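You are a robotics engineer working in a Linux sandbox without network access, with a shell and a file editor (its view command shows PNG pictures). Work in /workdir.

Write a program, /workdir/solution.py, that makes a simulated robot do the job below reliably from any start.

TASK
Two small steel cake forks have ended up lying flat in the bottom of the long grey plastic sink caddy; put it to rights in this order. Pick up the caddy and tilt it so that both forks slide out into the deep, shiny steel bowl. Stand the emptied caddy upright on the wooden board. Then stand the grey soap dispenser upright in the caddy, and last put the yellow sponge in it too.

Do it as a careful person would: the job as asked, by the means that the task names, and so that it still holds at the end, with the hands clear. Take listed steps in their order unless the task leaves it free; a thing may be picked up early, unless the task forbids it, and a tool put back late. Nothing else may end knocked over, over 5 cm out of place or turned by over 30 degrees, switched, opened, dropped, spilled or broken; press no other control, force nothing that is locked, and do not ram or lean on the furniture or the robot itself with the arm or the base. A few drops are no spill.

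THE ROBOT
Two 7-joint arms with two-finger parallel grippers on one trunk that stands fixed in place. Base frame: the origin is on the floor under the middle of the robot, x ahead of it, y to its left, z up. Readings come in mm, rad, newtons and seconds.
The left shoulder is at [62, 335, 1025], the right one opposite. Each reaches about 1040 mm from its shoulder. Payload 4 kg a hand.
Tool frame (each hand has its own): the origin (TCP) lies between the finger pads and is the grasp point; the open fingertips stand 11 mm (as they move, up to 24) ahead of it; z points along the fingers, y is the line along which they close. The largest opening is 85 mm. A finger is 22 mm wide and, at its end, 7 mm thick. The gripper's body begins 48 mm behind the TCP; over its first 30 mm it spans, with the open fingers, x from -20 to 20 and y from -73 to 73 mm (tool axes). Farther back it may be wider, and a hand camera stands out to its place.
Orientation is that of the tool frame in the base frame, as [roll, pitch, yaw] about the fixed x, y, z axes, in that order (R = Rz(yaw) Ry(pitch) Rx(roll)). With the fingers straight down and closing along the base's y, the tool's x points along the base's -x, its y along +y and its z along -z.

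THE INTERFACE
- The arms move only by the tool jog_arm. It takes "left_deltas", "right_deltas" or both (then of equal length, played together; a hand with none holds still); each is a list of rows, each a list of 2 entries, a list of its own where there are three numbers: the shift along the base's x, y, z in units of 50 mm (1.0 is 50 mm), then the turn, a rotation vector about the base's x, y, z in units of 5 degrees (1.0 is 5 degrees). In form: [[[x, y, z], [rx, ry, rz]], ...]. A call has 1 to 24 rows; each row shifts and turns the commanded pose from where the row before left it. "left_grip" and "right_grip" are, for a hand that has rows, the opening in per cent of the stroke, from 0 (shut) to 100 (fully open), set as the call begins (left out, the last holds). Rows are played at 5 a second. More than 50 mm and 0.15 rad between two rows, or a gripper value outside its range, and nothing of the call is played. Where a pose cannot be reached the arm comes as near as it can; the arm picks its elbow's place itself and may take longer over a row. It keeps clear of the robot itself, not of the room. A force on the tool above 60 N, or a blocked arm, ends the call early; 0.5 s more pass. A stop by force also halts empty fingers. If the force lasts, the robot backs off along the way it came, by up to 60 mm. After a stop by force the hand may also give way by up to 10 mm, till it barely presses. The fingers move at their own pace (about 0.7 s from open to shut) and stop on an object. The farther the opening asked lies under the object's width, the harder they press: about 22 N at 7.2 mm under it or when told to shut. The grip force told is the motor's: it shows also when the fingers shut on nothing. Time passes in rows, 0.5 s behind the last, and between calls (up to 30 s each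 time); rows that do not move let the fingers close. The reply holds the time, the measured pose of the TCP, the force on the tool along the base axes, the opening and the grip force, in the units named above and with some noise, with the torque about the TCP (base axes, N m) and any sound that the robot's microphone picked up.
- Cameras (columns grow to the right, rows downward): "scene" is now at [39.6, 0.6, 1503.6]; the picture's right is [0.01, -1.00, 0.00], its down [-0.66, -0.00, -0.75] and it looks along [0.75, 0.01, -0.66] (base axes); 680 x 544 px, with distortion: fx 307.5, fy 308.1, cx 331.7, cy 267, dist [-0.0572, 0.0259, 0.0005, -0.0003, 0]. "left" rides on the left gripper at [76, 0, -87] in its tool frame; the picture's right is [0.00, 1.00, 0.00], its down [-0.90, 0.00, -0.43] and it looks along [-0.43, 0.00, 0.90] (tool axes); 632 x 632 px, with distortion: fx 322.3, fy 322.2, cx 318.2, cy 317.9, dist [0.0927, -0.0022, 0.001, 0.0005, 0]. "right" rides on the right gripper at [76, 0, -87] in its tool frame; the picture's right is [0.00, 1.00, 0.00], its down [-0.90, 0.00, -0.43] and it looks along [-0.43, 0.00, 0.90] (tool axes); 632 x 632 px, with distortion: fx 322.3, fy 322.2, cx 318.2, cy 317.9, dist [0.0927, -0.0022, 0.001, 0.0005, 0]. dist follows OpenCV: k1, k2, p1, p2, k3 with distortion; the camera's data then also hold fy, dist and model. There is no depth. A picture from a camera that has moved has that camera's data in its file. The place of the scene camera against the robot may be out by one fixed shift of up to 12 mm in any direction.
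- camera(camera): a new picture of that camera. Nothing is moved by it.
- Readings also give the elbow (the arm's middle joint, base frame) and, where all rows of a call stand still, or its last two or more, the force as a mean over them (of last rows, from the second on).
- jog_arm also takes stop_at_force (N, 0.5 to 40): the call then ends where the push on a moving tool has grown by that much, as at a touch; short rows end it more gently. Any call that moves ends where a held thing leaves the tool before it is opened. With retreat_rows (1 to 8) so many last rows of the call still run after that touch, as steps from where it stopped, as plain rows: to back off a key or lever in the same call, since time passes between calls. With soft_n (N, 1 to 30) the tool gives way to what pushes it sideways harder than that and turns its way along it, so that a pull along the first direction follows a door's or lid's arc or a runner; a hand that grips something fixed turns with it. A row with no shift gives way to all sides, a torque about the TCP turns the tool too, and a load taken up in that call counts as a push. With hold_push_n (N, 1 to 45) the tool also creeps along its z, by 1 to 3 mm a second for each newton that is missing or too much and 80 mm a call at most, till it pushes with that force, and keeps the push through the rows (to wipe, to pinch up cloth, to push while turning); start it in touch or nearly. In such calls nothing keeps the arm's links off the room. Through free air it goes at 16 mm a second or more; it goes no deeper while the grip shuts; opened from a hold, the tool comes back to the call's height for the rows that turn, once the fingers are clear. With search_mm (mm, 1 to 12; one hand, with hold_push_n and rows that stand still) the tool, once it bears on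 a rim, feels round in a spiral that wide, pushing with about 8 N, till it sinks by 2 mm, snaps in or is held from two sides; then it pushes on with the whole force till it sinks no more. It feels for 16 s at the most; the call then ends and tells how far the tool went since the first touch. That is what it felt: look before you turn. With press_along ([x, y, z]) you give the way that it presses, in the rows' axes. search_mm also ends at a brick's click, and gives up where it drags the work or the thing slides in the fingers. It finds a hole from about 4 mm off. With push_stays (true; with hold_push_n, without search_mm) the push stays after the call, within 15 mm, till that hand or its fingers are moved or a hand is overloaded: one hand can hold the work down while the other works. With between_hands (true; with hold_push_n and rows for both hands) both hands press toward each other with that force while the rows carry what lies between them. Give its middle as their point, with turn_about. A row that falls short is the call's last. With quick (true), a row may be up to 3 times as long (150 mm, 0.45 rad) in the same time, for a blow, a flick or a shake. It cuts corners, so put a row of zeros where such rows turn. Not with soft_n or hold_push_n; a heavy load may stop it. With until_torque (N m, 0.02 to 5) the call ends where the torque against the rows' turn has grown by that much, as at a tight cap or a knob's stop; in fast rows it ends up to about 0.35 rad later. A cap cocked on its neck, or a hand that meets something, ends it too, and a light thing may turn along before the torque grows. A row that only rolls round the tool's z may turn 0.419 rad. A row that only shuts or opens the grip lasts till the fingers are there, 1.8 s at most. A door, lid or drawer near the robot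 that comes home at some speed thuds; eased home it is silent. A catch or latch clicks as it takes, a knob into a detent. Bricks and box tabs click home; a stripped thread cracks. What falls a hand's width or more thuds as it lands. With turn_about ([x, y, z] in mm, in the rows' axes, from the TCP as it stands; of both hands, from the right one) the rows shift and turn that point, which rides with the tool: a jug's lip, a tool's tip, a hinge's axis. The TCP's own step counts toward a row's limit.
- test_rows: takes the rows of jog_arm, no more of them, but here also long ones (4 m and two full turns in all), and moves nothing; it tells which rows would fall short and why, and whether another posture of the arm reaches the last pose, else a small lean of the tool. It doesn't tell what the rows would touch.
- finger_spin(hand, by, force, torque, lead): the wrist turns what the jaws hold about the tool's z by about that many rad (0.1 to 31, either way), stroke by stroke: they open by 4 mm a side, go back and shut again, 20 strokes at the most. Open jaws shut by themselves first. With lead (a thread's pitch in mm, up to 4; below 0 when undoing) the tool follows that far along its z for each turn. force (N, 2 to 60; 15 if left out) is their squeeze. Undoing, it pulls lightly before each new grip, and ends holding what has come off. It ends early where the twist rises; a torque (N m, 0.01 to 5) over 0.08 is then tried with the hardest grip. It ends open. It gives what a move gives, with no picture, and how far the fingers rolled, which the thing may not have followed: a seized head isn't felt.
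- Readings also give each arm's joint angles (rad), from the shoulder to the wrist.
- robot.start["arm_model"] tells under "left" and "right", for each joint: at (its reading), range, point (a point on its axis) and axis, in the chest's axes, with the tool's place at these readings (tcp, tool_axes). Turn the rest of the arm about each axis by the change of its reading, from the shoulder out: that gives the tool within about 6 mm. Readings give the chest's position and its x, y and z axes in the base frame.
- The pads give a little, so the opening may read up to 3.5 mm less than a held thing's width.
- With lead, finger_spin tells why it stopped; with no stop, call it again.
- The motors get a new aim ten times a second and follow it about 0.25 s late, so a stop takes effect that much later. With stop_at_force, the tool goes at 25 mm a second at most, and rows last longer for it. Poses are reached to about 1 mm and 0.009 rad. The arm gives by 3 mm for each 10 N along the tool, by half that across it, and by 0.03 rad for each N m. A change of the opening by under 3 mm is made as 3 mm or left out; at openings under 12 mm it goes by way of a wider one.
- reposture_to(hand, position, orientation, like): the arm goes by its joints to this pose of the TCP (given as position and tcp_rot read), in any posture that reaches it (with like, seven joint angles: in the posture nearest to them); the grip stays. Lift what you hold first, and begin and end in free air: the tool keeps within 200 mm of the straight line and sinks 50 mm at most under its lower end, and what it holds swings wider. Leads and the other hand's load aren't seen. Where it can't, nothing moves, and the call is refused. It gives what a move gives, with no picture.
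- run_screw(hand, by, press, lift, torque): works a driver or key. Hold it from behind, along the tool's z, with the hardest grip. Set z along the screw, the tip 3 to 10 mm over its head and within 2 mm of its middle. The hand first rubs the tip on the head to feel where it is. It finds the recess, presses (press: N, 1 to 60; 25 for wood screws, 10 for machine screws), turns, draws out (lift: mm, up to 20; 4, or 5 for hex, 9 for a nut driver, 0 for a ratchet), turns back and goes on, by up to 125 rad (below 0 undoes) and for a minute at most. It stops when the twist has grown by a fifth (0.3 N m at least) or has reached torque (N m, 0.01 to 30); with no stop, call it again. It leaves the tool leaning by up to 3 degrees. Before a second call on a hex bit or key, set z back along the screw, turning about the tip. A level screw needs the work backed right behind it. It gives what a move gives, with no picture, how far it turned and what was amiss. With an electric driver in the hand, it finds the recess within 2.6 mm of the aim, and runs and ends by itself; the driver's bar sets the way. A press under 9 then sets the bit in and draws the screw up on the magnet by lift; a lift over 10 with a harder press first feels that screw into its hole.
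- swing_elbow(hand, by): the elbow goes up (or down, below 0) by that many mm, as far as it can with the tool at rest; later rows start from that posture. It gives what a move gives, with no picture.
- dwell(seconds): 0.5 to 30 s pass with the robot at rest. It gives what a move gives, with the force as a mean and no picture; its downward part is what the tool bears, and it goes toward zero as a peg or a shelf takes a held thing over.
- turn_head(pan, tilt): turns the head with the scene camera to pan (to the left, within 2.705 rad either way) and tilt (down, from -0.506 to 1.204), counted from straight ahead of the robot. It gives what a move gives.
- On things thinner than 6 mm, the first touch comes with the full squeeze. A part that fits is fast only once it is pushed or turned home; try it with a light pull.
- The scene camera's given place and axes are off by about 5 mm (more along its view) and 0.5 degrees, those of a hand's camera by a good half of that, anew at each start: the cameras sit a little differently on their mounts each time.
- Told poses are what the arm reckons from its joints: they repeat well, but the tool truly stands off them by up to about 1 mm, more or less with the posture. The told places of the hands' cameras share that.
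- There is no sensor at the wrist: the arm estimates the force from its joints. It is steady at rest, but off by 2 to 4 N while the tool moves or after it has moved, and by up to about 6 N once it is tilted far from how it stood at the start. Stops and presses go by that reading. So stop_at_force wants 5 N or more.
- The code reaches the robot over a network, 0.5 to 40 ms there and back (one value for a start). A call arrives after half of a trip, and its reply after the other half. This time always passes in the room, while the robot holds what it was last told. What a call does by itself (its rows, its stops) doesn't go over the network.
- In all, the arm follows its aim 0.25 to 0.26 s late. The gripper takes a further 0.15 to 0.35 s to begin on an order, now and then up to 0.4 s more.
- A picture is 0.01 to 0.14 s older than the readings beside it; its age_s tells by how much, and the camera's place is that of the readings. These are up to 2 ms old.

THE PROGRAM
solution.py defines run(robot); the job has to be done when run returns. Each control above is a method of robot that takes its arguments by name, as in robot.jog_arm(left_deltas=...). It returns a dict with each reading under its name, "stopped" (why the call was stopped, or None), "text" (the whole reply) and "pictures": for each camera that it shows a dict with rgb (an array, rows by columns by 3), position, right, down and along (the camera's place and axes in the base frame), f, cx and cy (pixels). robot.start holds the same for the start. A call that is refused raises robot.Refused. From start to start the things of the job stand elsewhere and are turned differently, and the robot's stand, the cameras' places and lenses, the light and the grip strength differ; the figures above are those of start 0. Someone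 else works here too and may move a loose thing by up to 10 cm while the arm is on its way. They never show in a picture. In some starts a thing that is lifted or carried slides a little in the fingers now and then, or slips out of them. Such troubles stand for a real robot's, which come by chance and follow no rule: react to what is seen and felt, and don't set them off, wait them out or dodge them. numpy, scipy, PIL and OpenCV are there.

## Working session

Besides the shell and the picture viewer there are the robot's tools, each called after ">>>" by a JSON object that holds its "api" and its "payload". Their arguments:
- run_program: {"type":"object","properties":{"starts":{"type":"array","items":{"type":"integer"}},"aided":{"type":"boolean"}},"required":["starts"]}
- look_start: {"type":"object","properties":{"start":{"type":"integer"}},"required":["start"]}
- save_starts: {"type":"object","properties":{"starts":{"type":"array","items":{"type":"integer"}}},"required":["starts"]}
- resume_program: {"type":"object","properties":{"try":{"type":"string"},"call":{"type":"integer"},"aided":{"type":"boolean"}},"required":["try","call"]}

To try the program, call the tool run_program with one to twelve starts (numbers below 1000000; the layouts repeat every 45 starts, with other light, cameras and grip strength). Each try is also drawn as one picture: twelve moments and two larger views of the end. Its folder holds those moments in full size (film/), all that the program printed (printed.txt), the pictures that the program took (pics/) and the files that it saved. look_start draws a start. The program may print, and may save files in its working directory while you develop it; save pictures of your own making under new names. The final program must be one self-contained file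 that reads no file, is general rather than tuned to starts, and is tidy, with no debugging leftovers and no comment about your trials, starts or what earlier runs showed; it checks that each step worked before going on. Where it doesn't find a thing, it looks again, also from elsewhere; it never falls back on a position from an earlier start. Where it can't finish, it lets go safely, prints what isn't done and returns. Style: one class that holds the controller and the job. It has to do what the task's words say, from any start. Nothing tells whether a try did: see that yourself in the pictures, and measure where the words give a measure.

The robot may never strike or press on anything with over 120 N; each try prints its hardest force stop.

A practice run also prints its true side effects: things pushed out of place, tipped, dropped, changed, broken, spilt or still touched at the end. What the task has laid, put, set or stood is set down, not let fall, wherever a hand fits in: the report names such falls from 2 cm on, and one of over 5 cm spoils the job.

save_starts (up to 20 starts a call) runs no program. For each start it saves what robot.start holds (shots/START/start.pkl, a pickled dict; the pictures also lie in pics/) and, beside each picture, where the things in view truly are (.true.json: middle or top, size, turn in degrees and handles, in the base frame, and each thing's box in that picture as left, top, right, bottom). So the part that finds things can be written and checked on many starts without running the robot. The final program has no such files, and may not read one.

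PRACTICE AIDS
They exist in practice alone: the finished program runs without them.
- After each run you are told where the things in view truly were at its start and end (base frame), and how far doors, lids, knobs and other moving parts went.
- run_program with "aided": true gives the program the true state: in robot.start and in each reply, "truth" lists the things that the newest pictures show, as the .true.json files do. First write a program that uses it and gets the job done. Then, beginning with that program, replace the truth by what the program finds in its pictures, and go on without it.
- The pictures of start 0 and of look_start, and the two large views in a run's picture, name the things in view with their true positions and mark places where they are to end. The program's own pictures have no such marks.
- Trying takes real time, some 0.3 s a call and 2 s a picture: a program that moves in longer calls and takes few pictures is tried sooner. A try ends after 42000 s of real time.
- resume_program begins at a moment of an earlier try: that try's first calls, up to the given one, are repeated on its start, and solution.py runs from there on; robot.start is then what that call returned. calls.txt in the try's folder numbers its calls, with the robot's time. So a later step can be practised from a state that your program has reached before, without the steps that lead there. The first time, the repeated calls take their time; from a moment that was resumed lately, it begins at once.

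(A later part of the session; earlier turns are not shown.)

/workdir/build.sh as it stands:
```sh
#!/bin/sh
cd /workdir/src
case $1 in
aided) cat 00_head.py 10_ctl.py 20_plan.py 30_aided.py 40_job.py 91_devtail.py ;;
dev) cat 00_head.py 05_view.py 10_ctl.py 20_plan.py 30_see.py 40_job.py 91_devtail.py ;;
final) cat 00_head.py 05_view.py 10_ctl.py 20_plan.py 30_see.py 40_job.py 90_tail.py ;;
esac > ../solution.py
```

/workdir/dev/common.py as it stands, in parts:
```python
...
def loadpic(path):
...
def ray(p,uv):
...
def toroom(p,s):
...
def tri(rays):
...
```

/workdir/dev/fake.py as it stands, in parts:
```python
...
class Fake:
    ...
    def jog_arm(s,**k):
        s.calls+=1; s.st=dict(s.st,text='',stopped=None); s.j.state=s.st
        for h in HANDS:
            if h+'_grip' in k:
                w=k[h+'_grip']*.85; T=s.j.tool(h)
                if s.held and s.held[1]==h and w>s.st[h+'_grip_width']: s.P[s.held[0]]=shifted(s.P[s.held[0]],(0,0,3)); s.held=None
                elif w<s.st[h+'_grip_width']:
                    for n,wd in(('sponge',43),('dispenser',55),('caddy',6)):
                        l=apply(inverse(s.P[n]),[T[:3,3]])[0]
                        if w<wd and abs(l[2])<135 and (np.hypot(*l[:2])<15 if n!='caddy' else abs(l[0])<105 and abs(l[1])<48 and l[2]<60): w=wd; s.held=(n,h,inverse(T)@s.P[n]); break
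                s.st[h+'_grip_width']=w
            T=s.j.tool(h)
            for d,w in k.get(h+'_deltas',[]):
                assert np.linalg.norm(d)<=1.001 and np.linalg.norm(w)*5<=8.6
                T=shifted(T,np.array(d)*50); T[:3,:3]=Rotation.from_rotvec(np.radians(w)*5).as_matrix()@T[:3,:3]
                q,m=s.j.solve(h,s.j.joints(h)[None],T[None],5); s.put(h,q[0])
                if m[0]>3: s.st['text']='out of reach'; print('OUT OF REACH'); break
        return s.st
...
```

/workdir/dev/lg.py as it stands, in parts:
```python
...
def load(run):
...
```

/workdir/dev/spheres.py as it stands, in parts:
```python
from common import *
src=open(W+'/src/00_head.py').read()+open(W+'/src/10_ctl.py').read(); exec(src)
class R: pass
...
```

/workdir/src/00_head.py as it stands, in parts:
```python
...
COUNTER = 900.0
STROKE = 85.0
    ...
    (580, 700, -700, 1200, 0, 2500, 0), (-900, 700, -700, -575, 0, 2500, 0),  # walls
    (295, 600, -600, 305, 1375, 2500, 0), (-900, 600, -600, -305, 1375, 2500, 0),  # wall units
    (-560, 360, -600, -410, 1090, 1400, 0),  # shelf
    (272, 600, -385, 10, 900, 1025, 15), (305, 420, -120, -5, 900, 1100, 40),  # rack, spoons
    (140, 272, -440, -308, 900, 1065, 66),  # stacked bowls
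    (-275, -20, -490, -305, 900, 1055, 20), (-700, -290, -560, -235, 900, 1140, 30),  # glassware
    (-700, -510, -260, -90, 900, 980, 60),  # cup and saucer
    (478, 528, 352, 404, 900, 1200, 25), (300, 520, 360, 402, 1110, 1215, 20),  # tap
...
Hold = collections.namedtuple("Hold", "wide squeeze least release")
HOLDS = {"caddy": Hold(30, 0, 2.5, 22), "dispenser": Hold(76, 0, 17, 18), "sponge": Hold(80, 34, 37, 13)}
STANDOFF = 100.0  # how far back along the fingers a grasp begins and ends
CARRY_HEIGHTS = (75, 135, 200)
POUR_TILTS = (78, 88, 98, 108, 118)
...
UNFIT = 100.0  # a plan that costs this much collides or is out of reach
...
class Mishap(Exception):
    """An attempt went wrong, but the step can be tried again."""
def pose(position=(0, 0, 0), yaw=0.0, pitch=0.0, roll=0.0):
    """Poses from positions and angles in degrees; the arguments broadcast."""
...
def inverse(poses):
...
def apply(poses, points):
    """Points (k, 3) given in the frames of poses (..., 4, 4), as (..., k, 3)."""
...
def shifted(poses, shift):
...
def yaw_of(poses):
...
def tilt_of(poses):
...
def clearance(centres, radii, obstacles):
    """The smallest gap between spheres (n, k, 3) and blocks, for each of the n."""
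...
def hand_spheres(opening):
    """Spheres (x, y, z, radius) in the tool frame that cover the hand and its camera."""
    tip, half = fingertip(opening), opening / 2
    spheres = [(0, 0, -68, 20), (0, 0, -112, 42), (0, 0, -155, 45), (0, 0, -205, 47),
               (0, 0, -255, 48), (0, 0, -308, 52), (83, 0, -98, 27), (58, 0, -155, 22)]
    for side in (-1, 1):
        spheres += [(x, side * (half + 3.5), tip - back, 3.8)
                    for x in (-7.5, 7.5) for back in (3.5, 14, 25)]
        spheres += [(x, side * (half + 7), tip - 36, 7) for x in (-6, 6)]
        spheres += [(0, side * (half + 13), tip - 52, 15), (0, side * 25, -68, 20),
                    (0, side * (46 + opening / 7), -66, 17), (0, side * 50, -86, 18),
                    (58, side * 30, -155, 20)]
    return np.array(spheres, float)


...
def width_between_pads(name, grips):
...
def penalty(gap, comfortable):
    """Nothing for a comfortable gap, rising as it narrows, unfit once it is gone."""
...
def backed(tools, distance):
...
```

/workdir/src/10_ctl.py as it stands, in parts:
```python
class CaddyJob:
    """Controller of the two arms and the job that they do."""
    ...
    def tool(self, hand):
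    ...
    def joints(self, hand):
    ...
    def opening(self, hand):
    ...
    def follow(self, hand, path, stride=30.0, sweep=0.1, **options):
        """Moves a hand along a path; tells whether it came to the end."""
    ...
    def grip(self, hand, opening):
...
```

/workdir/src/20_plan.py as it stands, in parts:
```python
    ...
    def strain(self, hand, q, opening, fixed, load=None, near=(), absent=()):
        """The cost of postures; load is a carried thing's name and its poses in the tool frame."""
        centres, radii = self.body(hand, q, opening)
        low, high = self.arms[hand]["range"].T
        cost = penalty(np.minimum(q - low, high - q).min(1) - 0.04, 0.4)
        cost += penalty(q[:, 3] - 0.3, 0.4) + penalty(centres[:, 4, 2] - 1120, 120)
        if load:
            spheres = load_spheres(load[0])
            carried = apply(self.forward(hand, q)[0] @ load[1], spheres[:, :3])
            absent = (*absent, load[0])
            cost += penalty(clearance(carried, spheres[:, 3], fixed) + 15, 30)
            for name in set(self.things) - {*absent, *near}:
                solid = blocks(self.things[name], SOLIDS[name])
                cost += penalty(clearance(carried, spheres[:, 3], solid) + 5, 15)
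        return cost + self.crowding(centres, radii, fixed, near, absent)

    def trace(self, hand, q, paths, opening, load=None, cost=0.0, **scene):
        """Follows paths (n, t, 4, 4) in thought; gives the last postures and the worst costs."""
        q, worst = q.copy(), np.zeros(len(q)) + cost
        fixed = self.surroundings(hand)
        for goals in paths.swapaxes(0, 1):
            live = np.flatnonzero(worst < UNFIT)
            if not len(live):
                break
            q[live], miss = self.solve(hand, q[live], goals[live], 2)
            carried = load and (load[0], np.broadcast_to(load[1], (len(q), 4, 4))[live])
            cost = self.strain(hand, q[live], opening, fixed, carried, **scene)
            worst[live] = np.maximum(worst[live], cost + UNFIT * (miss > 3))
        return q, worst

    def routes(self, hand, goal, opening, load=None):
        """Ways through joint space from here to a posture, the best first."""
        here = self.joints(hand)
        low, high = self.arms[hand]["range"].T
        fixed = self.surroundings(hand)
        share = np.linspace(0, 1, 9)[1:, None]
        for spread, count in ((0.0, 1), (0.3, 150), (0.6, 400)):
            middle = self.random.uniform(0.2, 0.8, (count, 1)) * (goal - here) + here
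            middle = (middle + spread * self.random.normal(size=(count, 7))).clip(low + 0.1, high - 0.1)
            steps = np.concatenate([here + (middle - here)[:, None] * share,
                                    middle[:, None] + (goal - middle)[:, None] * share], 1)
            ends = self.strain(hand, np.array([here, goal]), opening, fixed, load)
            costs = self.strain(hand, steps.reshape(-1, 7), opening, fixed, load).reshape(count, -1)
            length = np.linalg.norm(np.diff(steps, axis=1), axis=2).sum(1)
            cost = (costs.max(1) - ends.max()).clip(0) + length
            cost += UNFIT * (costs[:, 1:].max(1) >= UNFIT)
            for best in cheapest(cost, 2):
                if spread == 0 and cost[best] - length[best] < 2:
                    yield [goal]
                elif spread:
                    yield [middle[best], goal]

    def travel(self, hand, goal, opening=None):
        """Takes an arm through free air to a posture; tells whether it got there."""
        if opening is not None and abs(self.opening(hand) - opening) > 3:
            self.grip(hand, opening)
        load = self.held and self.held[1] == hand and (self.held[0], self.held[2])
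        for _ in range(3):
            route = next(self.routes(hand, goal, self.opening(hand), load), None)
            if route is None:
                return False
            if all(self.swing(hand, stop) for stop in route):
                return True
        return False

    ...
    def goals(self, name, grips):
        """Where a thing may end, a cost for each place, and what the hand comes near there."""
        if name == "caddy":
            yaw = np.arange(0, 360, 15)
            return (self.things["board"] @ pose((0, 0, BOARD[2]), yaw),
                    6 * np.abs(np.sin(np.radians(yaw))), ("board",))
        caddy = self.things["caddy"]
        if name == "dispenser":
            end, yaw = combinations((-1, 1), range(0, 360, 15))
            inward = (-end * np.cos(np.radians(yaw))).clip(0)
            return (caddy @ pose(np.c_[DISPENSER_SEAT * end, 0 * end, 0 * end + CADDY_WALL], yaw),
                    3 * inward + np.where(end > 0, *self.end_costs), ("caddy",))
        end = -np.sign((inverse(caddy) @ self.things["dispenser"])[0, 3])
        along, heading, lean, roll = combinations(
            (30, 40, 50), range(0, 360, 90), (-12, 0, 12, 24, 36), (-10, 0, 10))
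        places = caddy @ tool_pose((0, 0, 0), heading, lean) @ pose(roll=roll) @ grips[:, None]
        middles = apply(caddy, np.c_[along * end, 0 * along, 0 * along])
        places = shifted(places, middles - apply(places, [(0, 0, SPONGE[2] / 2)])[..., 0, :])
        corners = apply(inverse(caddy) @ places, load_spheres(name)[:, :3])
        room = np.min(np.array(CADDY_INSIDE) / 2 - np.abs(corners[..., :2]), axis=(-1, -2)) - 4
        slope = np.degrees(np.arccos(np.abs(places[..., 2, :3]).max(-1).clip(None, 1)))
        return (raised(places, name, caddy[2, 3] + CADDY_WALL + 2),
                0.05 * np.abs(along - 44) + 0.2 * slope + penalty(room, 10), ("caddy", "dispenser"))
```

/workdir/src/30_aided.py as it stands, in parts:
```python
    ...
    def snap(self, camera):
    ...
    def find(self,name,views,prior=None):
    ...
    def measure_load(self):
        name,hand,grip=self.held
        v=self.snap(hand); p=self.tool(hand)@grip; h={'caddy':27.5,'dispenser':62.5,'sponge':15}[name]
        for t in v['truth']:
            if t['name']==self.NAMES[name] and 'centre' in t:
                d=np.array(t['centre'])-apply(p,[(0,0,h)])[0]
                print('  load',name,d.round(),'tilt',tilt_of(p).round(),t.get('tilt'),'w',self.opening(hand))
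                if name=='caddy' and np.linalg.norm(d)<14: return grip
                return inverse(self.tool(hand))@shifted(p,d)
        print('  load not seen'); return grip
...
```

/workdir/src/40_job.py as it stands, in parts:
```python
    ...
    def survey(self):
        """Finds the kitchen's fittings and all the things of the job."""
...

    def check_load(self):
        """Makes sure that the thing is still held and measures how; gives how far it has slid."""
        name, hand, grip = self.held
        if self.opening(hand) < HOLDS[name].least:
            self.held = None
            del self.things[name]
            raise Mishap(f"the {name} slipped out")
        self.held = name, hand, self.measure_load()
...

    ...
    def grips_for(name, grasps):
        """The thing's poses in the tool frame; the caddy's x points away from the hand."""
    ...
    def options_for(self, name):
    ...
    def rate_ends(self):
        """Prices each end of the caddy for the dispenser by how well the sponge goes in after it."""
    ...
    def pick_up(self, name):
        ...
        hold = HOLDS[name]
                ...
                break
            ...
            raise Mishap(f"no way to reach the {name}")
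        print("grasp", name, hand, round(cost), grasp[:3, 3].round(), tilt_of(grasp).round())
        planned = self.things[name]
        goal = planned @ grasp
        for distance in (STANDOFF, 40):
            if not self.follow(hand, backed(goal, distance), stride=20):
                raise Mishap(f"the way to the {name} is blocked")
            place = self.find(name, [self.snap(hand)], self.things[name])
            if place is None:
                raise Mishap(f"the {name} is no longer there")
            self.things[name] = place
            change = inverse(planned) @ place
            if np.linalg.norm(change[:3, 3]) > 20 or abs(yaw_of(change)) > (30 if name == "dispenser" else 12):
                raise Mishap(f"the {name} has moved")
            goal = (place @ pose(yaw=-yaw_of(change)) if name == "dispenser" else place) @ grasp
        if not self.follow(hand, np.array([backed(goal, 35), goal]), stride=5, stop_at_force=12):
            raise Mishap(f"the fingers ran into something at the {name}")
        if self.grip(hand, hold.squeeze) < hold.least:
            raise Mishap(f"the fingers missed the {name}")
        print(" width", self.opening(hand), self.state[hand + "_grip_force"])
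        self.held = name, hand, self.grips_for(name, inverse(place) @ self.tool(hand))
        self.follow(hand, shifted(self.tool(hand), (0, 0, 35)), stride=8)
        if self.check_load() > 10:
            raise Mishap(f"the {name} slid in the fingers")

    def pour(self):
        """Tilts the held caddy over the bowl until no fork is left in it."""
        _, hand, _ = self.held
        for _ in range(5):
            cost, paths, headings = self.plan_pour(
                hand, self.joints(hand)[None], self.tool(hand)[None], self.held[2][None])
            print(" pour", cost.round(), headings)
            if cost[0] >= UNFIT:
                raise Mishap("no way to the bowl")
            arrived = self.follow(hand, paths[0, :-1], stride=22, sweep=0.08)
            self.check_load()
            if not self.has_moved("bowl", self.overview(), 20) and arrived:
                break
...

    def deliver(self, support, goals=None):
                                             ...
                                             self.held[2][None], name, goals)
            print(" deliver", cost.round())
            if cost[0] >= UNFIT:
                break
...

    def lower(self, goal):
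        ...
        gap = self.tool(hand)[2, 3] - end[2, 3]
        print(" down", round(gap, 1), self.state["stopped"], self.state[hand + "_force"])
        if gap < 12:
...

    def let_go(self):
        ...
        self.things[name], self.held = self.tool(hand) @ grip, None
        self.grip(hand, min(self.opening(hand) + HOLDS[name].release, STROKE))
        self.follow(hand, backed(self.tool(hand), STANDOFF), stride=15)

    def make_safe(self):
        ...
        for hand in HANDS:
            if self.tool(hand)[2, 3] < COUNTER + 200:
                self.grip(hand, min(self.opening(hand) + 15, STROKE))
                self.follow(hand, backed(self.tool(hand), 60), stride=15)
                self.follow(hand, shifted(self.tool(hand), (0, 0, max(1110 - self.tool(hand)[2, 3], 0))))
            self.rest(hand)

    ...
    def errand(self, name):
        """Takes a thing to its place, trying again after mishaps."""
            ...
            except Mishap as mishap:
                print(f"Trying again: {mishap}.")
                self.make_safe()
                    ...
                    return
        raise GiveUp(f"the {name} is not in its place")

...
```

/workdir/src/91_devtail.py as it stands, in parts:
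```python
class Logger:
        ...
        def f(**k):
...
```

View /workdir/pics/z.png

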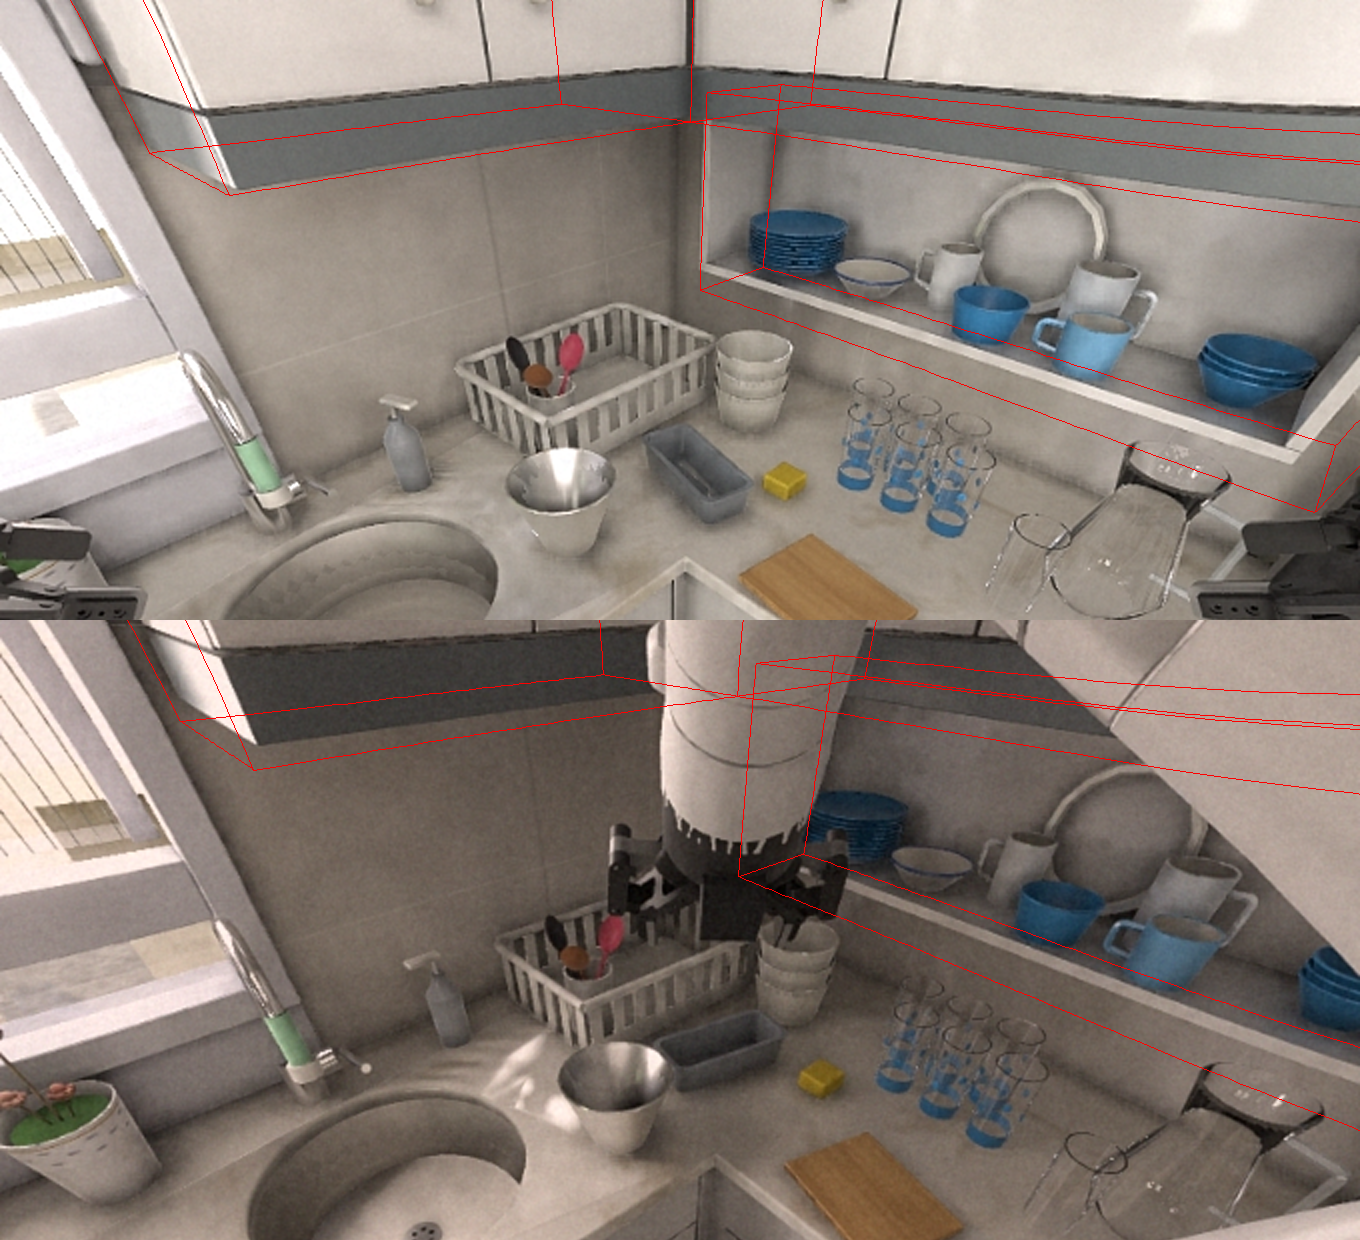

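```bash
cd /workdir/dev; export OMP_NUM_THREADS=1; python3 - <<'E'
from lg import *
import glob
seen={}
for run in sorted(glob.glob(W+'/runs/008*')):
    run=run.split('/')[-1]; log,notes=load(run); room=[n['room'] for n in notes.values()][-1]
    for n,k,r in log:
        for t in r.get('truth',[]):
            if t['name'] not in seen and 'centre' in t:
                seen[t['name']]=1; f=lambda p:apply(inverse(room),[p])[0].round().astype(int).tolist()
                print(t['name'],f(t['centre']),t.get('size'),round(t.get('yaw',0)-yaw_of(room)),t.get('foot_top_z'),{a:b for a,b in t.items() if a not in('name','centre','size','yaw','foot_top_z','box','tilt','corners')} if 'door' in t['name'] else '')
rays=[]
for run,f,uv in(('008_start0','006_scene',(118.2,94.2)),('008_start1','011_scene',(128.2,61.3))):
    s=int(run.split('start')[1]); p=toroom(loadpic(f'{W}/runs/{run}/pics/{f}.png'),s); rays.append((p['position'],ray(p,uv)[0]))
print(tri(rays)-(447,-480,0))
E
python3 - <<'E'
from lg import *
for run,a,b in(('008_start16',66,78),('008_start30',40,47)):
  log,notes=load(run); room=[n['room'] for n in notes.values()][-1]
  for i in range(a,b):
    n,k,r=log[i]; print(i,n,r.get('right_position'),r.get('right_force'),notes.get(i,{}).get('stack',[''])[0:2],[(t['centre'],t['tilt']) for t in r.get('truth',[]) if t['name'][:7] in('washing','small s')])
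E
```

```text
sink caddy [108, -142, 927] [200.0, 85.0, 55.0] -195 [900.0, 955.0] 
small steel mixing bowl [153, 78, 956] [145.0, 148.0, 111.0] -90 [900.0, 1011.0] 
cake fork [105, -155, 907] [130.0, 22.0, 3.0] -195 [906.0, 909.0] 
sandwich board [-180, -86, 906] [190.0, 145.0, 12.0] -8 [900.0, 912.0] 
washing-up liquid dispenser [444, 172, 963] [56.0, 56.0, 125.0] -66 [900.0, 1025.0] 
dish sponge [3, -240, 915] None -45 None 
tap spout [407, 380, 1117] None -45 None 
blue dish cloth [126, 697, 916] None -45 None 
water glass [-357, -250, 963] [66.0, 66.0, 125.0] -65 [900.0, 1025.0] 
black patterned coffee cup [-634, -240, 931] [74.0, 57.0, 52.0] -71 [905.0, 957.0] 
glass water jug [-453, -335, 1008] [176.0, 137.0, 216.0] -200 [900.0, 1116.0] 
black patterned coffee saucer [-637, -233, 908] [99.0, 101.0, 16.0] -90 [900.0, 916.0] 
soap pump [430, 166, 1054] None -45 None 
kitchen tap lever [447, 310, 967] None -45 None 
serving spoon [333, -41, 1005] [198.0, 42.0, 9.0] 119 [912.0, 1098.0] 
cutlery cup [353, -55, 967] [80.0, 80.0, 110.0] -90 [912.0, 1022.0] 
blue patterned glass [-227, -340, 963] [66.0, 66.0, 125.0] -184 [900.0, 1025.0] 
mug [-271, -453, 1171] [108.0, 76.0, 60.0] 10 [1141.0, 1201.0] 
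blue bowl [-147, -466, 1166] [97.0, 98.0, 51.0] -90 [1141.0, 1192.0] 
silk posy in foam [493, 640, 1026] [100.0, 100.0, 244.0] -90 [904.0, 1148.0] 
yoghurt tub [183, -372, 1006] [128.0, 130.0, 76.0] -90 [968.0, 1044.0] 
corner drawer [-405, -237, 765] None -45 None 
blue jam dish [-447, -501, 1162] [101.0, 102.0, 42.0] -90 [1141.0, 1183.0] 
dish rack [413, -190, 963] [425.0, 305.0, 126.0] -90 [900.0, 1026.0] 
plate wall cupboard door [-240, -299, 1755] None -45 None {'handles': [[560.0, -489.0, 1555.0]], 'moves': 'turns', 'axis': [0.0, 0.0, -1.0], 'pivot': [847.0, -242.0, 0.0], 'now': 0.0, 'shut_open': [0.0, 92.0]}
olive dish [53, -492, 1160] [120.0, 122.0, 37.0] -90 [1141.0, 1178.0] 
spice wall cupboard door [126, -298, 1754] None -45 None {'handles': [[875.0, -175.0, 1555.0]], 'moves': 'turns', 'axis': [0.0, 0.0, -1.0], 'pivot': [1049.0, -40.0, 0.0], 'now': 0.0, 'shut_open': [0.0, 92.0]}
corner wall cupboard door [281, -132, 1754] None -45 None {'handles': [[861.0, 118.0, 1555.0]], 'moves': 'turns', 'axis': [0.0, 0.0, 1.0], 'pivot': [1049.0, -30.0, 0.0], 'now': 0.0, 'shut_open': [0.0, 92.0]}
blue dessert plate [213, -505, 1207] [166.0, 166.0, 21.0] -90 [1197.0, 1217.0] 
hob spark button [108, 855, 964] None 0 None 
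front left hob knob [188, 855, 970] None 0 None 
steel soup pot lid [208, 1035, 1089] [200.0, 200.0, 47.0] -90 [1066.0, 1113.0] 
back left hob knob [273, 855, 970] None 0 None 
steel soup pot [208, 1035, 1027] [275.0, 196.0, 85.0] -90 [985.0, 1070.0] 
front right hob knob [358, 855, 970] None 0 None 
hob drawer [229, 859, 764] None 0 None 
lower steel kettle [438, 1024, 1042] [229.0, 148.0, 115.0] -90 [985.0, 1100.0] 
lace pot [493, 638, 963] [120.0, 122.0, 125.0] -90 [900.0, 1025.0] 
steel ring trivet [-147, -578, 1234] [192.0, 192.0, 22.0] 90 [1138.0, 1330.0] 
[ 157.94887657  322.75639404 1408.2868332 ]
66 camera None None ['pick_up', 'errand'] [([570.0, -364.0, 956.0], 0), ([910.0, -361.0, 962.0], 0)]
67 jog_arm [875.0, -359.6, 991.9] [-0.1, -1.7, -0.8] [''] [([570.0, -364.0, 956.0], 0), ([910.0, -361.0, 962.0], 0)]
68 camera None None ['pick_up', 'errand'] [([570.0, -364.0, 956.0], 0), ([910.0, -361.0, 962.0], 0)]
69 jog_arm [910.6, -361.4, 972.3] [0.4, -0.8, -0.9] [''] [([570.0, -364.0, 956.0], 0), ([910.0, -361.0, 962.0], 0)]
70 jog_arm [910.5, -360.9, 972.8] [0.6, -0.4, -0.6] [''] [([570.0, -364.0, 956.0], 0), ([910.0, -362.0, 963.0], 0)]
71 jog_arm [910.7, -361.9, 1007.2] [0.4, -1.4, -4.9] [''] [([570.0, -364.0, 956.0], 0), ([910.0, -363.0, 997.0], 0)]
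72 camera None None ['measure_load', 'check_load'] [([570.0, -364.0, 956.0], 0), ([910.0, -363.0, 997.0], 0)]
73 jog_arm [459.2, -502.3, 1061.2] [-1.8, -0.3, -4.7] [''] [([556.0, -365.0, 956.0], 0), ([459.0, -501.0, 1048.0], 1)]
74 jog_arm [255.8, -566.3, 1066.5] [-1.1, -0.5, -3.4] [''] [([556.0, -365.0, 956.0], 0), ([256.0, -566.0, 1049.0], 2)]
75 camera None None ['measure_load', 'check_load'] [([556.0, -365.0, 956.0], 0), ([256.0, -566.0, 1049.0], 2)]
76 camera None None ['overview', 'deliver'] [([556.0, -365.0, 956.0], 0), ([256.0, -566.0, 1049.0], 2)]
77 camera None None ['overview', 'deliver'] [([556.0, -365.0, 956.0], 0), ([256.0, -566.0, 1049.0], 2)]
40 camera None None ['measure_load', 'check_load'] [([586.0, -395.0, 956.0], 0), ([722.0, -408.0, 962.0], 0)]
41 jog_arm [544.0, -379.3, 1161.3] [-1.0, -0.7, -2.0] [''] [([586.0, -395.0, 956.0], 0), ([722.0, -408.0, 962.0], 0)]
42 dwell [544.0, -379.0, 1161.6] [-0.9, -0.7, -1.9] [''] [([586.0, -395.0, 956.0], 0), ([722.0, -408.0, 962.0], 0)]
43 camera None None ['measure_load', 'check_load'] [([586.0, -395.0, 956.0], 0), ([722.0, -408.0, 962.0], 0)]
44 camera None None ['pour', 'errand'] [([586.0, -395.0, 956.0], 0), ([722.0, -408.0, 962.0], 0)]
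45 jog_arm [351.2, -571.8, 1075.1] [0.4, -1.2, 0.4] [''] [([588.0, -393.0, 956.0], 0), ([722.0, -408.0, 962.0], 0)]
46 jog_arm [326.2, -600.7, 1033.5] [0.0, -0.3, -0.1] [''] [([588.0, -393.0, 956.0], 0), ([722.0, -408.0, 962.0], 0)]
```

```bash
cd /workdir; export OMP_NUM_THREADS=1; python3 - <<'E'
def edit(p,*pairs):
    s=open(p).read()
    for a,b in pairs:
        assert a in s,(p,a)
        s=s.replace(a,b)
    open(p,'w').write(s)
edit('src/00_head.py',
('''    (295, 600, -600, 305, 1375, 2500, 0), (-900, 600, -600, -305, 1375, 2500, 0),  # wall units
''','''    (265, 600, -600, 315, 1372, 2500, 0), (-900, 600, -600, -278, 1372, 2500, 0),  # wall units
    (235, 600, -600, 315, 1480, 2500, 0), (-900, 600, -600, -250, 1480, 2500, 0),  # their handles
'''),
('(0, 0, -308, 52)','(0, 0, -308, 60)'),
('CARRY_HEIGHTS = (75, 135, 200)','CARRY_HEIGHTS = (75, 150, 215)'),
('Hold(80, 34, 37, 13)','Hold(80, 33, 25, 12)'),
('''    (-275, -20, -490, -305, 900, 1055, 20), (-700, -290, -560, -235, 900, 1140, 30),  # glassware
''','''    (-270, -20, -490, -303, 900, 1035, 30), (-395, -319, -288, -212, 900, 1030, 38),  # glasses
    (-570, -355, -560, -255, 900, 1125, 40),  # jug
'''),
('(-700, -510, -260, -90, 900, 980, 60)','(-695, -580, -295, -178, 900, 965, 57)'),
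)
edit('src/20_plan.py',
('''            cost += penalty(clearance(carried, spheres[:, 3], fixed) + 15, 30)
''','''            cost += penalty(clearance(carried, spheres[:, 3], fixed) + 12, 50)
'''),
('penalty(clearance(carried, spheres[:, 3], solid) + 5, 15)','penalty(clearance(carried, spheres[:, 3], solid) + 3, 45)'),
('''gives the last postures and the worst costs."""
        q, worst = q.copy(), np.zeros(len(q)) + cost''','''gives the last postures and the costs so far."""
        q, total = q.copy(), np.zeros(len(q)) + cost'''),
('np.flatnonzero(worst < UNFIT)','np.flatnonzero(total < UNFIT)'),
('''            worst[live] = np.maximum(worst[live], cost + UNFIT * (miss > 3))
        return q, worst''','''            total[live] += np.where((cost >= UNFIT) | (miss > 3), UNFIT, cost / 5)
        return q, total'''),
('''            ends = self.strain(hand, np.array([here, goal]), opening, fixed, load)
            costs = self.strain(hand, steps.reshape(-1, 7), opening, fixed, load).reshape(count, -1)
            length = np.linalg.norm(np.diff(steps, axis=1), axis=2).sum(1)
            cost = (costs.max(1) - ends.max()).clip(0) + length
            cost += UNFIT * (costs[:, 1:].max(1) >= UNFIT)
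''','''            costs = self.strain(hand, steps.reshape(-1, 7), opening, fixed).reshape(count, -1)
            easiest = np.maximum(np.minimum.accumulate(costs, axis=1), costs[:, -1:])
            length = np.linalg.norm(np.diff(steps, axis=1), axis=2).sum(1)
            cost = 1.5 * (costs - easiest).max(1) + length + (costs >= UNFIT).sum(1)
'''),
('share = np.linspace(0, 1, 9)[1:, None]','share = np.linspace(0, 1, 11)[:, None]'),
('def routes(self, hand, goal, opening, load=None):\n        """Ways through joint space from here to a posture, the best first."""\n        here = self.joints(hand)',
 'def routes(self, hand, goal):\n        """Ways through joint space from here to a posture, the best first."""\n        here, opening = self.joints(hand), self.opening(hand)'),
('''        load = self.held and self.held[1] == hand and (self.held[0], self.held[2])
''',''),
('self.routes(hand, goal, self.opening(hand), load)','self.routes(hand, goal)'),
('Takes an arm through free air','Takes an empty hand through free air'),
)
s=open('src/40_job.py').read()
a=s.index('        print("grasp"'); b=s.index('    def pour(')
s=s[:a]+'''        print("grasp", name, hand, round(cost), grasp[:3, 3].round(), tilt_of(grasp).round())
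        standoff = self.tool(hand)
        try:
            self.close_on(name, hand, grasp)
        except Mishap:
            self.grip(hand, hold.wide)
            self.follow(hand, standoff, stride=15)
            raise
        self.held = name, hand, self.grips_for(name, inverse(self.things[name]) @ self.tool(hand))
        self.follow(hand, shifted(self.tool(hand), (0, 0, 35)), stride=8)
        if self.check_load() > 10:
            raise Mishap(f"the {name} slid in the fingers")

    def close_on(self, name, hand, grasp):
        """Goes in along the fingers, looking twice more on the way, and shuts them on a thing."""
        planned = self.things[name]
        goal = planned @ grasp
        for distance in (STANDOFF, 40):
            if not self.follow(hand, backed(goal, distance), stride=20):
                raise Mishap(f"the way to the {name} is blocked")
            place = self.find(name, [self.snap(hand)], self.things[name])
            if place is None:
                raise Mishap(f"the {name} is no longer there")
            self.things[name] = place
            change = inverse(planned) @ place
            if np.linalg.norm(change[:3, 3]) > 20 or abs(yaw_of(change)) > (30 if name == "dispenser" else 12):
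                raise Mishap(f"the {name} has moved")
            goal = (place @ pose(yaw=-yaw_of(change)) if name == "dispenser" else place) @ grasp
        if not self.follow(hand, np.array([backed(goal, 35), goal]), stride=5, stop_at_force=12):
            raise Mishap(f"the fingers ran into something at the {name}")
        self.grip(hand, HOLDS[name].squeeze)
        print(" width", self.opening(hand), self.state[hand + "_grip_force"])
        if not self.is_holding(name, hand):
            raise Mishap(f"the fingers missed the {name}")

'''+s[b:]
open('src/40_job.py','w').write(s)
edit('src/40_job.py',
('''    def check_load(self):''','''    def is_holding(self, name, hand):
        return self.opening(hand) > HOLDS[name].least and self.state[hand + "_grip_force"] > 2

    def check_load(self):'''),
('if self.opening(hand) < HOLDS[name].least:','if not self.is_holding(name, hand):'),
('min(self.opening(hand) + HOLDS[name].release, STROKE)','width_between_pads(name, grip) + HOLDS[name].release'),
('''            if self.tool(hand)[2, 3] < COUNTER + 200:
                self.grip(hand, min(self.opening(hand) + 15, STROKE))
                self.follow(hand, backed(self.tool(hand), 60), stride=15)
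                self.follow(hand, shifted(self.tool(hand), (0, 0, max(1110 - self.tool(hand)[2, 3], 0))))
''',''),
)
edit('dev/fake.py',("s.st[h+'_grip_width']=w","s.st[h+'_grip_width']=w; s.st[h+'_grip_force']=20*bool(s.held)"))
E
cd dev; (python3 fake.py $(seq 0 34) > /tmp/a.txt 2>&1 &  SEED=1 python3 fake.py $(seq 0 34) > /tmp/b.txt 2>&1; wait); paste <(cut -c1-50 /tmp/a.txt) <(sed 's/Trying again://g; s/Not done: the//; s/is not in its place/FAIL/' /tmp/b.txt | cut -c1-110)
```

```text
0 79 46 [44, 35] l18 l5 l14 []	0 130 69 [21, 50] r13 l6 r23 r10 r10 r10 r10 [' sponge FAIL', ' no way to reach the sponge.', ' the fingers mi
1 36 42 [46, 29] r19 ['Not done: the dispenser is 	1 36 42 [46, 17] r17 [' dispenser FAIL', ' no way to reach the dispenser.']
2 168 60 [37, 50] r21 l9 l9 l9 l9 l9 l9 ['Not done	2 40 42 [44, 28] l28 [' dispenser FAIL', ' no way to reach the dispenser.']
3 39 42 [31, 29] r14 ['Not done: the dispenser is 	3 37 42 [31, 29] r18 [' dispenser FAIL', ' no way to reach the dispenser.']
4 37 42 [82, 29] r17 ['Not done: the dispenser is 	4 37 42 [13, 29] r18 [' dispenser FAIL', ' no way to reach the dispenser.']
5 80 46 [35, 17] r25 l8 l24 []	5 79 46 [15, 25] r20 l39 l13 []
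6 38 42 [42, 50] r17 ['Not done: the dispenser is 	6 37 42 [75, 50] r17 [' dispenser FAIL', ' no way to reach the dispenser.']
7 81 46 [1, 13] r20 l7 r38 []	7 79 46 [22, 29] r19 l7 r25 []
8 84 46 [1, 30] l25 l7 r22 []	8 80 46 [23, 29] l16 l4 r15 []
9 84 46 [23, 31] l16 l5 l14 []	9 14 24 [59, 200]  [' caddy FAIL', ' no way to reach the caddy.']
10 88 46 [23, 17] r22 l8 r21 []	10 154 60 [40, 34] l21 l10 l10 l10 l10 l10 l10 [' dispenser FAIL', ' cannot set the dispenser down.']
11 88 46 [1, 45] r17 l8 r22 []	11 90 46 [7, 41] r25 l6 r31 []
12 158 60 [37, 35] r17 l7 l7 l7 l7 l7 l7 ['Not don	12 155 60 [32, 31] l24 l8 l8 l8 l8 l8 l8 [' dispenser FAIL', ' cannot set the dispenser down.']
13 80 46 [27, 52] l22 l7 l15 []	13 81 46 [35, 30] l23 l8 l13 []
14 35 42 [41, 29] r14 ['Not done: the dispenser is	14 36 42 [42, 29] r15 [' dispenser FAIL', ' no way to reach the dispenser.']
15 83 46 [19, 64] r31 l6 l15 []	15 86 46 [20, 22] l19 l7 r26 []
16 35 42 [41, 50] r14 ['Not done: the dispenser is	16 34 42 [16, 50] r17 [' dispenser FAIL', ' no way to reach the dispenser.']
17 38 42 [36, 15] r16 ['Not done: the dispenser is	17 39 42 [19, 9] r22 [' dispenser FAIL', ' no way to reach the dispenser.']
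18 88 46 [6, 14] r20 l11 r16 []	18 15 24 [59, 200]  [' caddy FAIL', ' no way to reach the caddy.']
19 88 52 [28, 20] l19 l42 r13 ['Trying again: no w	19 39 42 [59, 17] r21 [' dispenser FAIL', ' no way to reach the dispenser.']
20 78 46 [28, 30] l19 l5 l33 []	20 154 60 [40, 50] r17 l7 l7 l7 l7 l7 l7 [' dispenser FAIL', ' cannot set the dispenser down.']
21 139 71 [23, 18] l19 l7 l24 r44 r9 r9 r9 r9 ['No	21 87 46 [18, 31] r19 l5 r30 []
22 40 42 [29, 56] r19 ['Not done: the dispenser is	22 41 42 [39, 56] r21 [' dispenser FAIL', ' no way to reach the dispenser.']
23 152 60 [37, 34] l19 l7 l7 l7 l7 l7 l7 ['Not don	23 63 53 [61, 32] l19 l5 [' sponge FAIL', ' no way to reach the sponge.']
24 34 42 [62, 29] r14 ['Not done: the dispenser is	24 34 42 [39, 29] r15 [' dispenser FAIL', ' no way to reach the dispenser.']
25 35 42 [56, 29] r16 ['Not done: the dispenser is	25 34 42 [47, 34] r17 [' dispenser FAIL', ' no way to reach the dispenser.']
26 81 46 [41, 25] r20 l8 l14 []	26 14 24 [59, 200]  [' caddy FAIL', ' no way to reach the caddy.']
27 93 49 [1, 6] l16 l9 r24 ['Trying again: no way 	27 14 24 [59, 200]  [' caddy FAIL', ' no way to reach the caddy.']
28 87 46 [1, 24] l25 l10 r24 []	28 161 60 [32, 25] r23 l5 l5 l5 l5 l5 l5 [' dispenser FAIL', ' cannot set the dispenser down.']
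29 36 42 [51, 69] r13 ['Not done: the dispenser is	29 36 42 [42, 72] r13 [' dispenser FAIL', ' no way to reach the dispenser.']
30 39 42 [28, 29] r15 ['Not done: the dispenser is	30 38 42 [46, 29] r18 [' dispenser FAIL', ' no way to reach the dispenser.']
31 36 42 [31, 50] r13 ['Not done: the dispenser is	31 37 42 [31, 50] r16 [' dispenser FAIL', ' no way to reach the dispenser.']
32 39 42 [18, 49] r22 ['Not done: the dispenser is	32 40 42 [18, 29] r21 [' dispenser FAIL', ' no way to reach the dispenser.']
33 86 46 [26, 47] r26 l6 l17 []	33 86 46 [21, 39] r31 l7 l25 []
34 42 42 [24, 50] r28 ['Not done: the dispenser is	34 41 42 [24, 23] r20 [' dispenser FAIL', ' no way to reach the dispenser.']
```

```bash
cd /workdir/dev; export OMP_NUM_THREADS=1; cat > dbg3.py <<'E'
from fake import *
n=int(sys.argv[1]); name=sys.argv[2]; f=Fake(n,int(os.environ.get('SEED',0))); j=CaddyJob(f); j.survey()
for k in HOLDS:
    if k==name: break
    j.errand(k)
print({k:(v[:3,3].round(),yaw_of(v).round()) for k,v in j.things.items()})
old=j.trace
def trace(hand,q,paths,opening,load=None,cost=0.,**k):
    live=[int((np.zeros(len(q))+cost<UNFIT).sum())]; qq=q; c=cost
    for t in range(paths.shape[1]):
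        qq,c=old(hand,qq,paths[:,t:t+1],opening,load,c,**k); live.append(int((c<UNFIT).sum()))
    print(hand,load and load[0],k,live,np.sort(c)[:3].round()); return qq,c
j.trace=trace
if name=='dispenser': j.trace=old; j.rate_ends(); print(j.end_costs); j.trace=trace
print(len(j.options_for(name)))
E
python3 dbg3.py 1 dispenser | tail -8
```

```text
{'caddy': (array([ 211., -588.,  912.]), np.float64(-165.0)), 'bowl': (array([ 518., -412.,  900.]), np.float64(-3.0)), 'board': (array([ 211., -588.,  900.]), np.float64(-15.0)), 'sponge': (array([ 400., -720.,  900.]), np.float64(90.0)), 'dispenser': (array([ 892., -343.,  900.]), np.float64(95.0))}
[0.         2.12553726]
left None {'near': ('dispenser',)} [108, 32, 12, 0, 0, 0] [100. 100. 100.]
right None {'near': ('dispenser',)} [654, 392, 384, 325, 317, 310] [0. 0. 0.]
right dispenser {} [1584, 1584, 1452, 1098, 646, 574, 537, 392, 360, 203, 169, 145, 123, 110, 101, 98, 94, 91] [0. 0. 0.]
right dispenser {'near': ('caddy',)} [91, 84, 81, 0] [100. 100. 100.]
right None {'near': ('caddy',), 'absent': ('dispenser',)} [0, 0, 0, 0, 0, 0, 0] [100. 100. 100.]
0
```

```bash
cd /workdir; export OMP_NUM_THREADS=1; cat > dev/ed.py <<'E'
def edit(p,*pairs):
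    p='/workdir/'+p; s=open(p).read()
    for a,b in pairs:
        assert a in s,(p,a)
        s=s.replace(a,b)
    open(p,'w').write(s)
def between(p,a,b,new):
    p='/workdir/'+p; s=open(p).read(); i=s.index(a); k=s.index(b,i) if b else len(s)
    open(p,'w').write(s[:i]+new+s[k:])
E
cd dev; python3 - <<'E'
from ed import *
edit('src/20_plan.py',('*self.end_costs), ("caddy",))','*self.end_costs), ("caddy", "board"))'),('("caddy", "dispenser"))','("caddy", "board", "dispenser"))'),('6 * np.abs(np.sin','12 * np.abs(np.sin'))
E
cat > runfake.sh <<'E'
#!/bin/bash
export OMP_NUM_THREADS=1
(SEED=$1 python3 fake.py $(seq 0 34) > /tmp/a.txt 2>&1 &  SEED=$2 python3 fake.py $(seq 0 34) > /tmp/b.txt 2>&1; wait)
f(){ sed "s/Trying again://g; s/Not done: the//; s/is not in its place/FAIL/; s/no way to reach the/noway/g; s/[]['.,]//g" $1 | cut -d' ' -f1,4- | cut -c1-$2; }
paste <(f /tmp/a.txt 60) <(f /tmp/b.txt 90)
E
chmod +x runfake.sh; ./runfake.sh 0 1
```

```text
0 41 35 l18 l3 l12 	0 21 41 r13 l3 r21 r9 r9 r9 r9  sponge FAIL  noway sponge  the fingers missed the sponge
1 24 29 r20 r6 r6 	1 16 17 r18 r6 r10 
2 1 49 r21 l2 r20 	2 2 28 l33 l5 r29 
3 29 29 r14 r8 r11 	3 13 26 r19 r12  sponge FAIL  noway sponge
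4 15 29 r19 r7 r6 	4 5 27 r19 r5 r18 
5 44 18 r25 l6 l23 	5 15 25 r20 l36 l12 
6 24 20 r18 r9 r8 	6 37 50 r20 r3 r5 
7 1 25 r20 l3 r35 	7 28 29 r19 l2 r8 
8 38 30 l29 l2 r11 	8 23 29 l20 l2 r13 
9 23 31 l17 l2 r11 	9 59 200   caddy FAIL  noway caddy
10 1 17 r23 l3 r21 	10 46 34 l21 l2 r5 
11 1 50 r17 l2 r20 	11 9 62 r28 l2 r23 
12 44 39 r17 l4 l12 	12 9 37 r27 l5 r25 
13 27 44 l23 l3 l23 	13 50 30 l26 l5 l11 
14 24 29 r14 r5 r6 	14 19 29 r15 r10 r7 
15 3 57 r36 l3 r11 	15 18 22 l19 l3 r9 
16 33 50 r14 r5 r8 	16 16 45 r17 r3 r6 
17 24 15 r18 r6 r6 	17 16 27 r30 r5 r5 
18 21 14 r20 l4 r14 	18 59 200   caddy FAIL  noway caddy
19 3 20 l19 l35 r22 	19 20 17 r21 l8 r22  noway sponge
20 38 30 l19 l3 r26 	20 20 50 r17 l2 r15 
21 33 18 l19 l4 l18 	21 18 38 r19 l3 r28 
22 26 56 r27 r3 r9 	22 23 50 r24 r5 r6 
23 43 34 l19 l4 l14 	23 47 32 l19 l2  sponge FAIL  noway sponge
24 27 29 r14 r6 r7 	24 26 29 r15 r4 r8 
25 19 23 r16 r5 r9 	25 47 34 r17 r4 r7 
26 31 25 r20 l3 l12 	26 59 200   caddy FAIL  noway caddy
27 45 7 r18 l5 r13  noway sponge	27 59 200   caddy FAIL  noway caddy
28 28 38 r26 l2 r12 	28 32 29 r23 l3 r5  noway sponge
29 17 69 r13 r5 r10 	29 34 72 r13 r4 r7 
30 16 2 r15 r13 r5 	30 3 29 r18 r3 r20 
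31 18 34 r13 r7 r8 	31 8 36 r17 r4 r12 
32 18 25 r22 r10 r9 	32 2 29 r21 r6 r9 
33 44 67 r30 l3 l18 	33 25 34 r32 l3 r10  noway sponge
34 24 28 r28 r4 r8 	34 18 23 r20 r7 r6 
```

```bash
cd /workdir/dev; python3 - <<'E'
from ed import *
edit('src/30_aided.py',("                print('  load'","                if np.linalg.norm(d)>6: print('  load'"))
edit('src/40_job.py',('        print(" width", self.opening(hand), self.state[hand + "_grip_force"])\n',''),('            print(" pour", cost.round(), headings)\n',''),('            print(" deliver", cost.round())\n',''),
('print(" down", round(gap, 1), self.state["stopped"], self.state[hand + "_force"])','print(" down", round(gap, 1))'))
E
cd ..; ./build.sh aided
```

```text
(no output)
```

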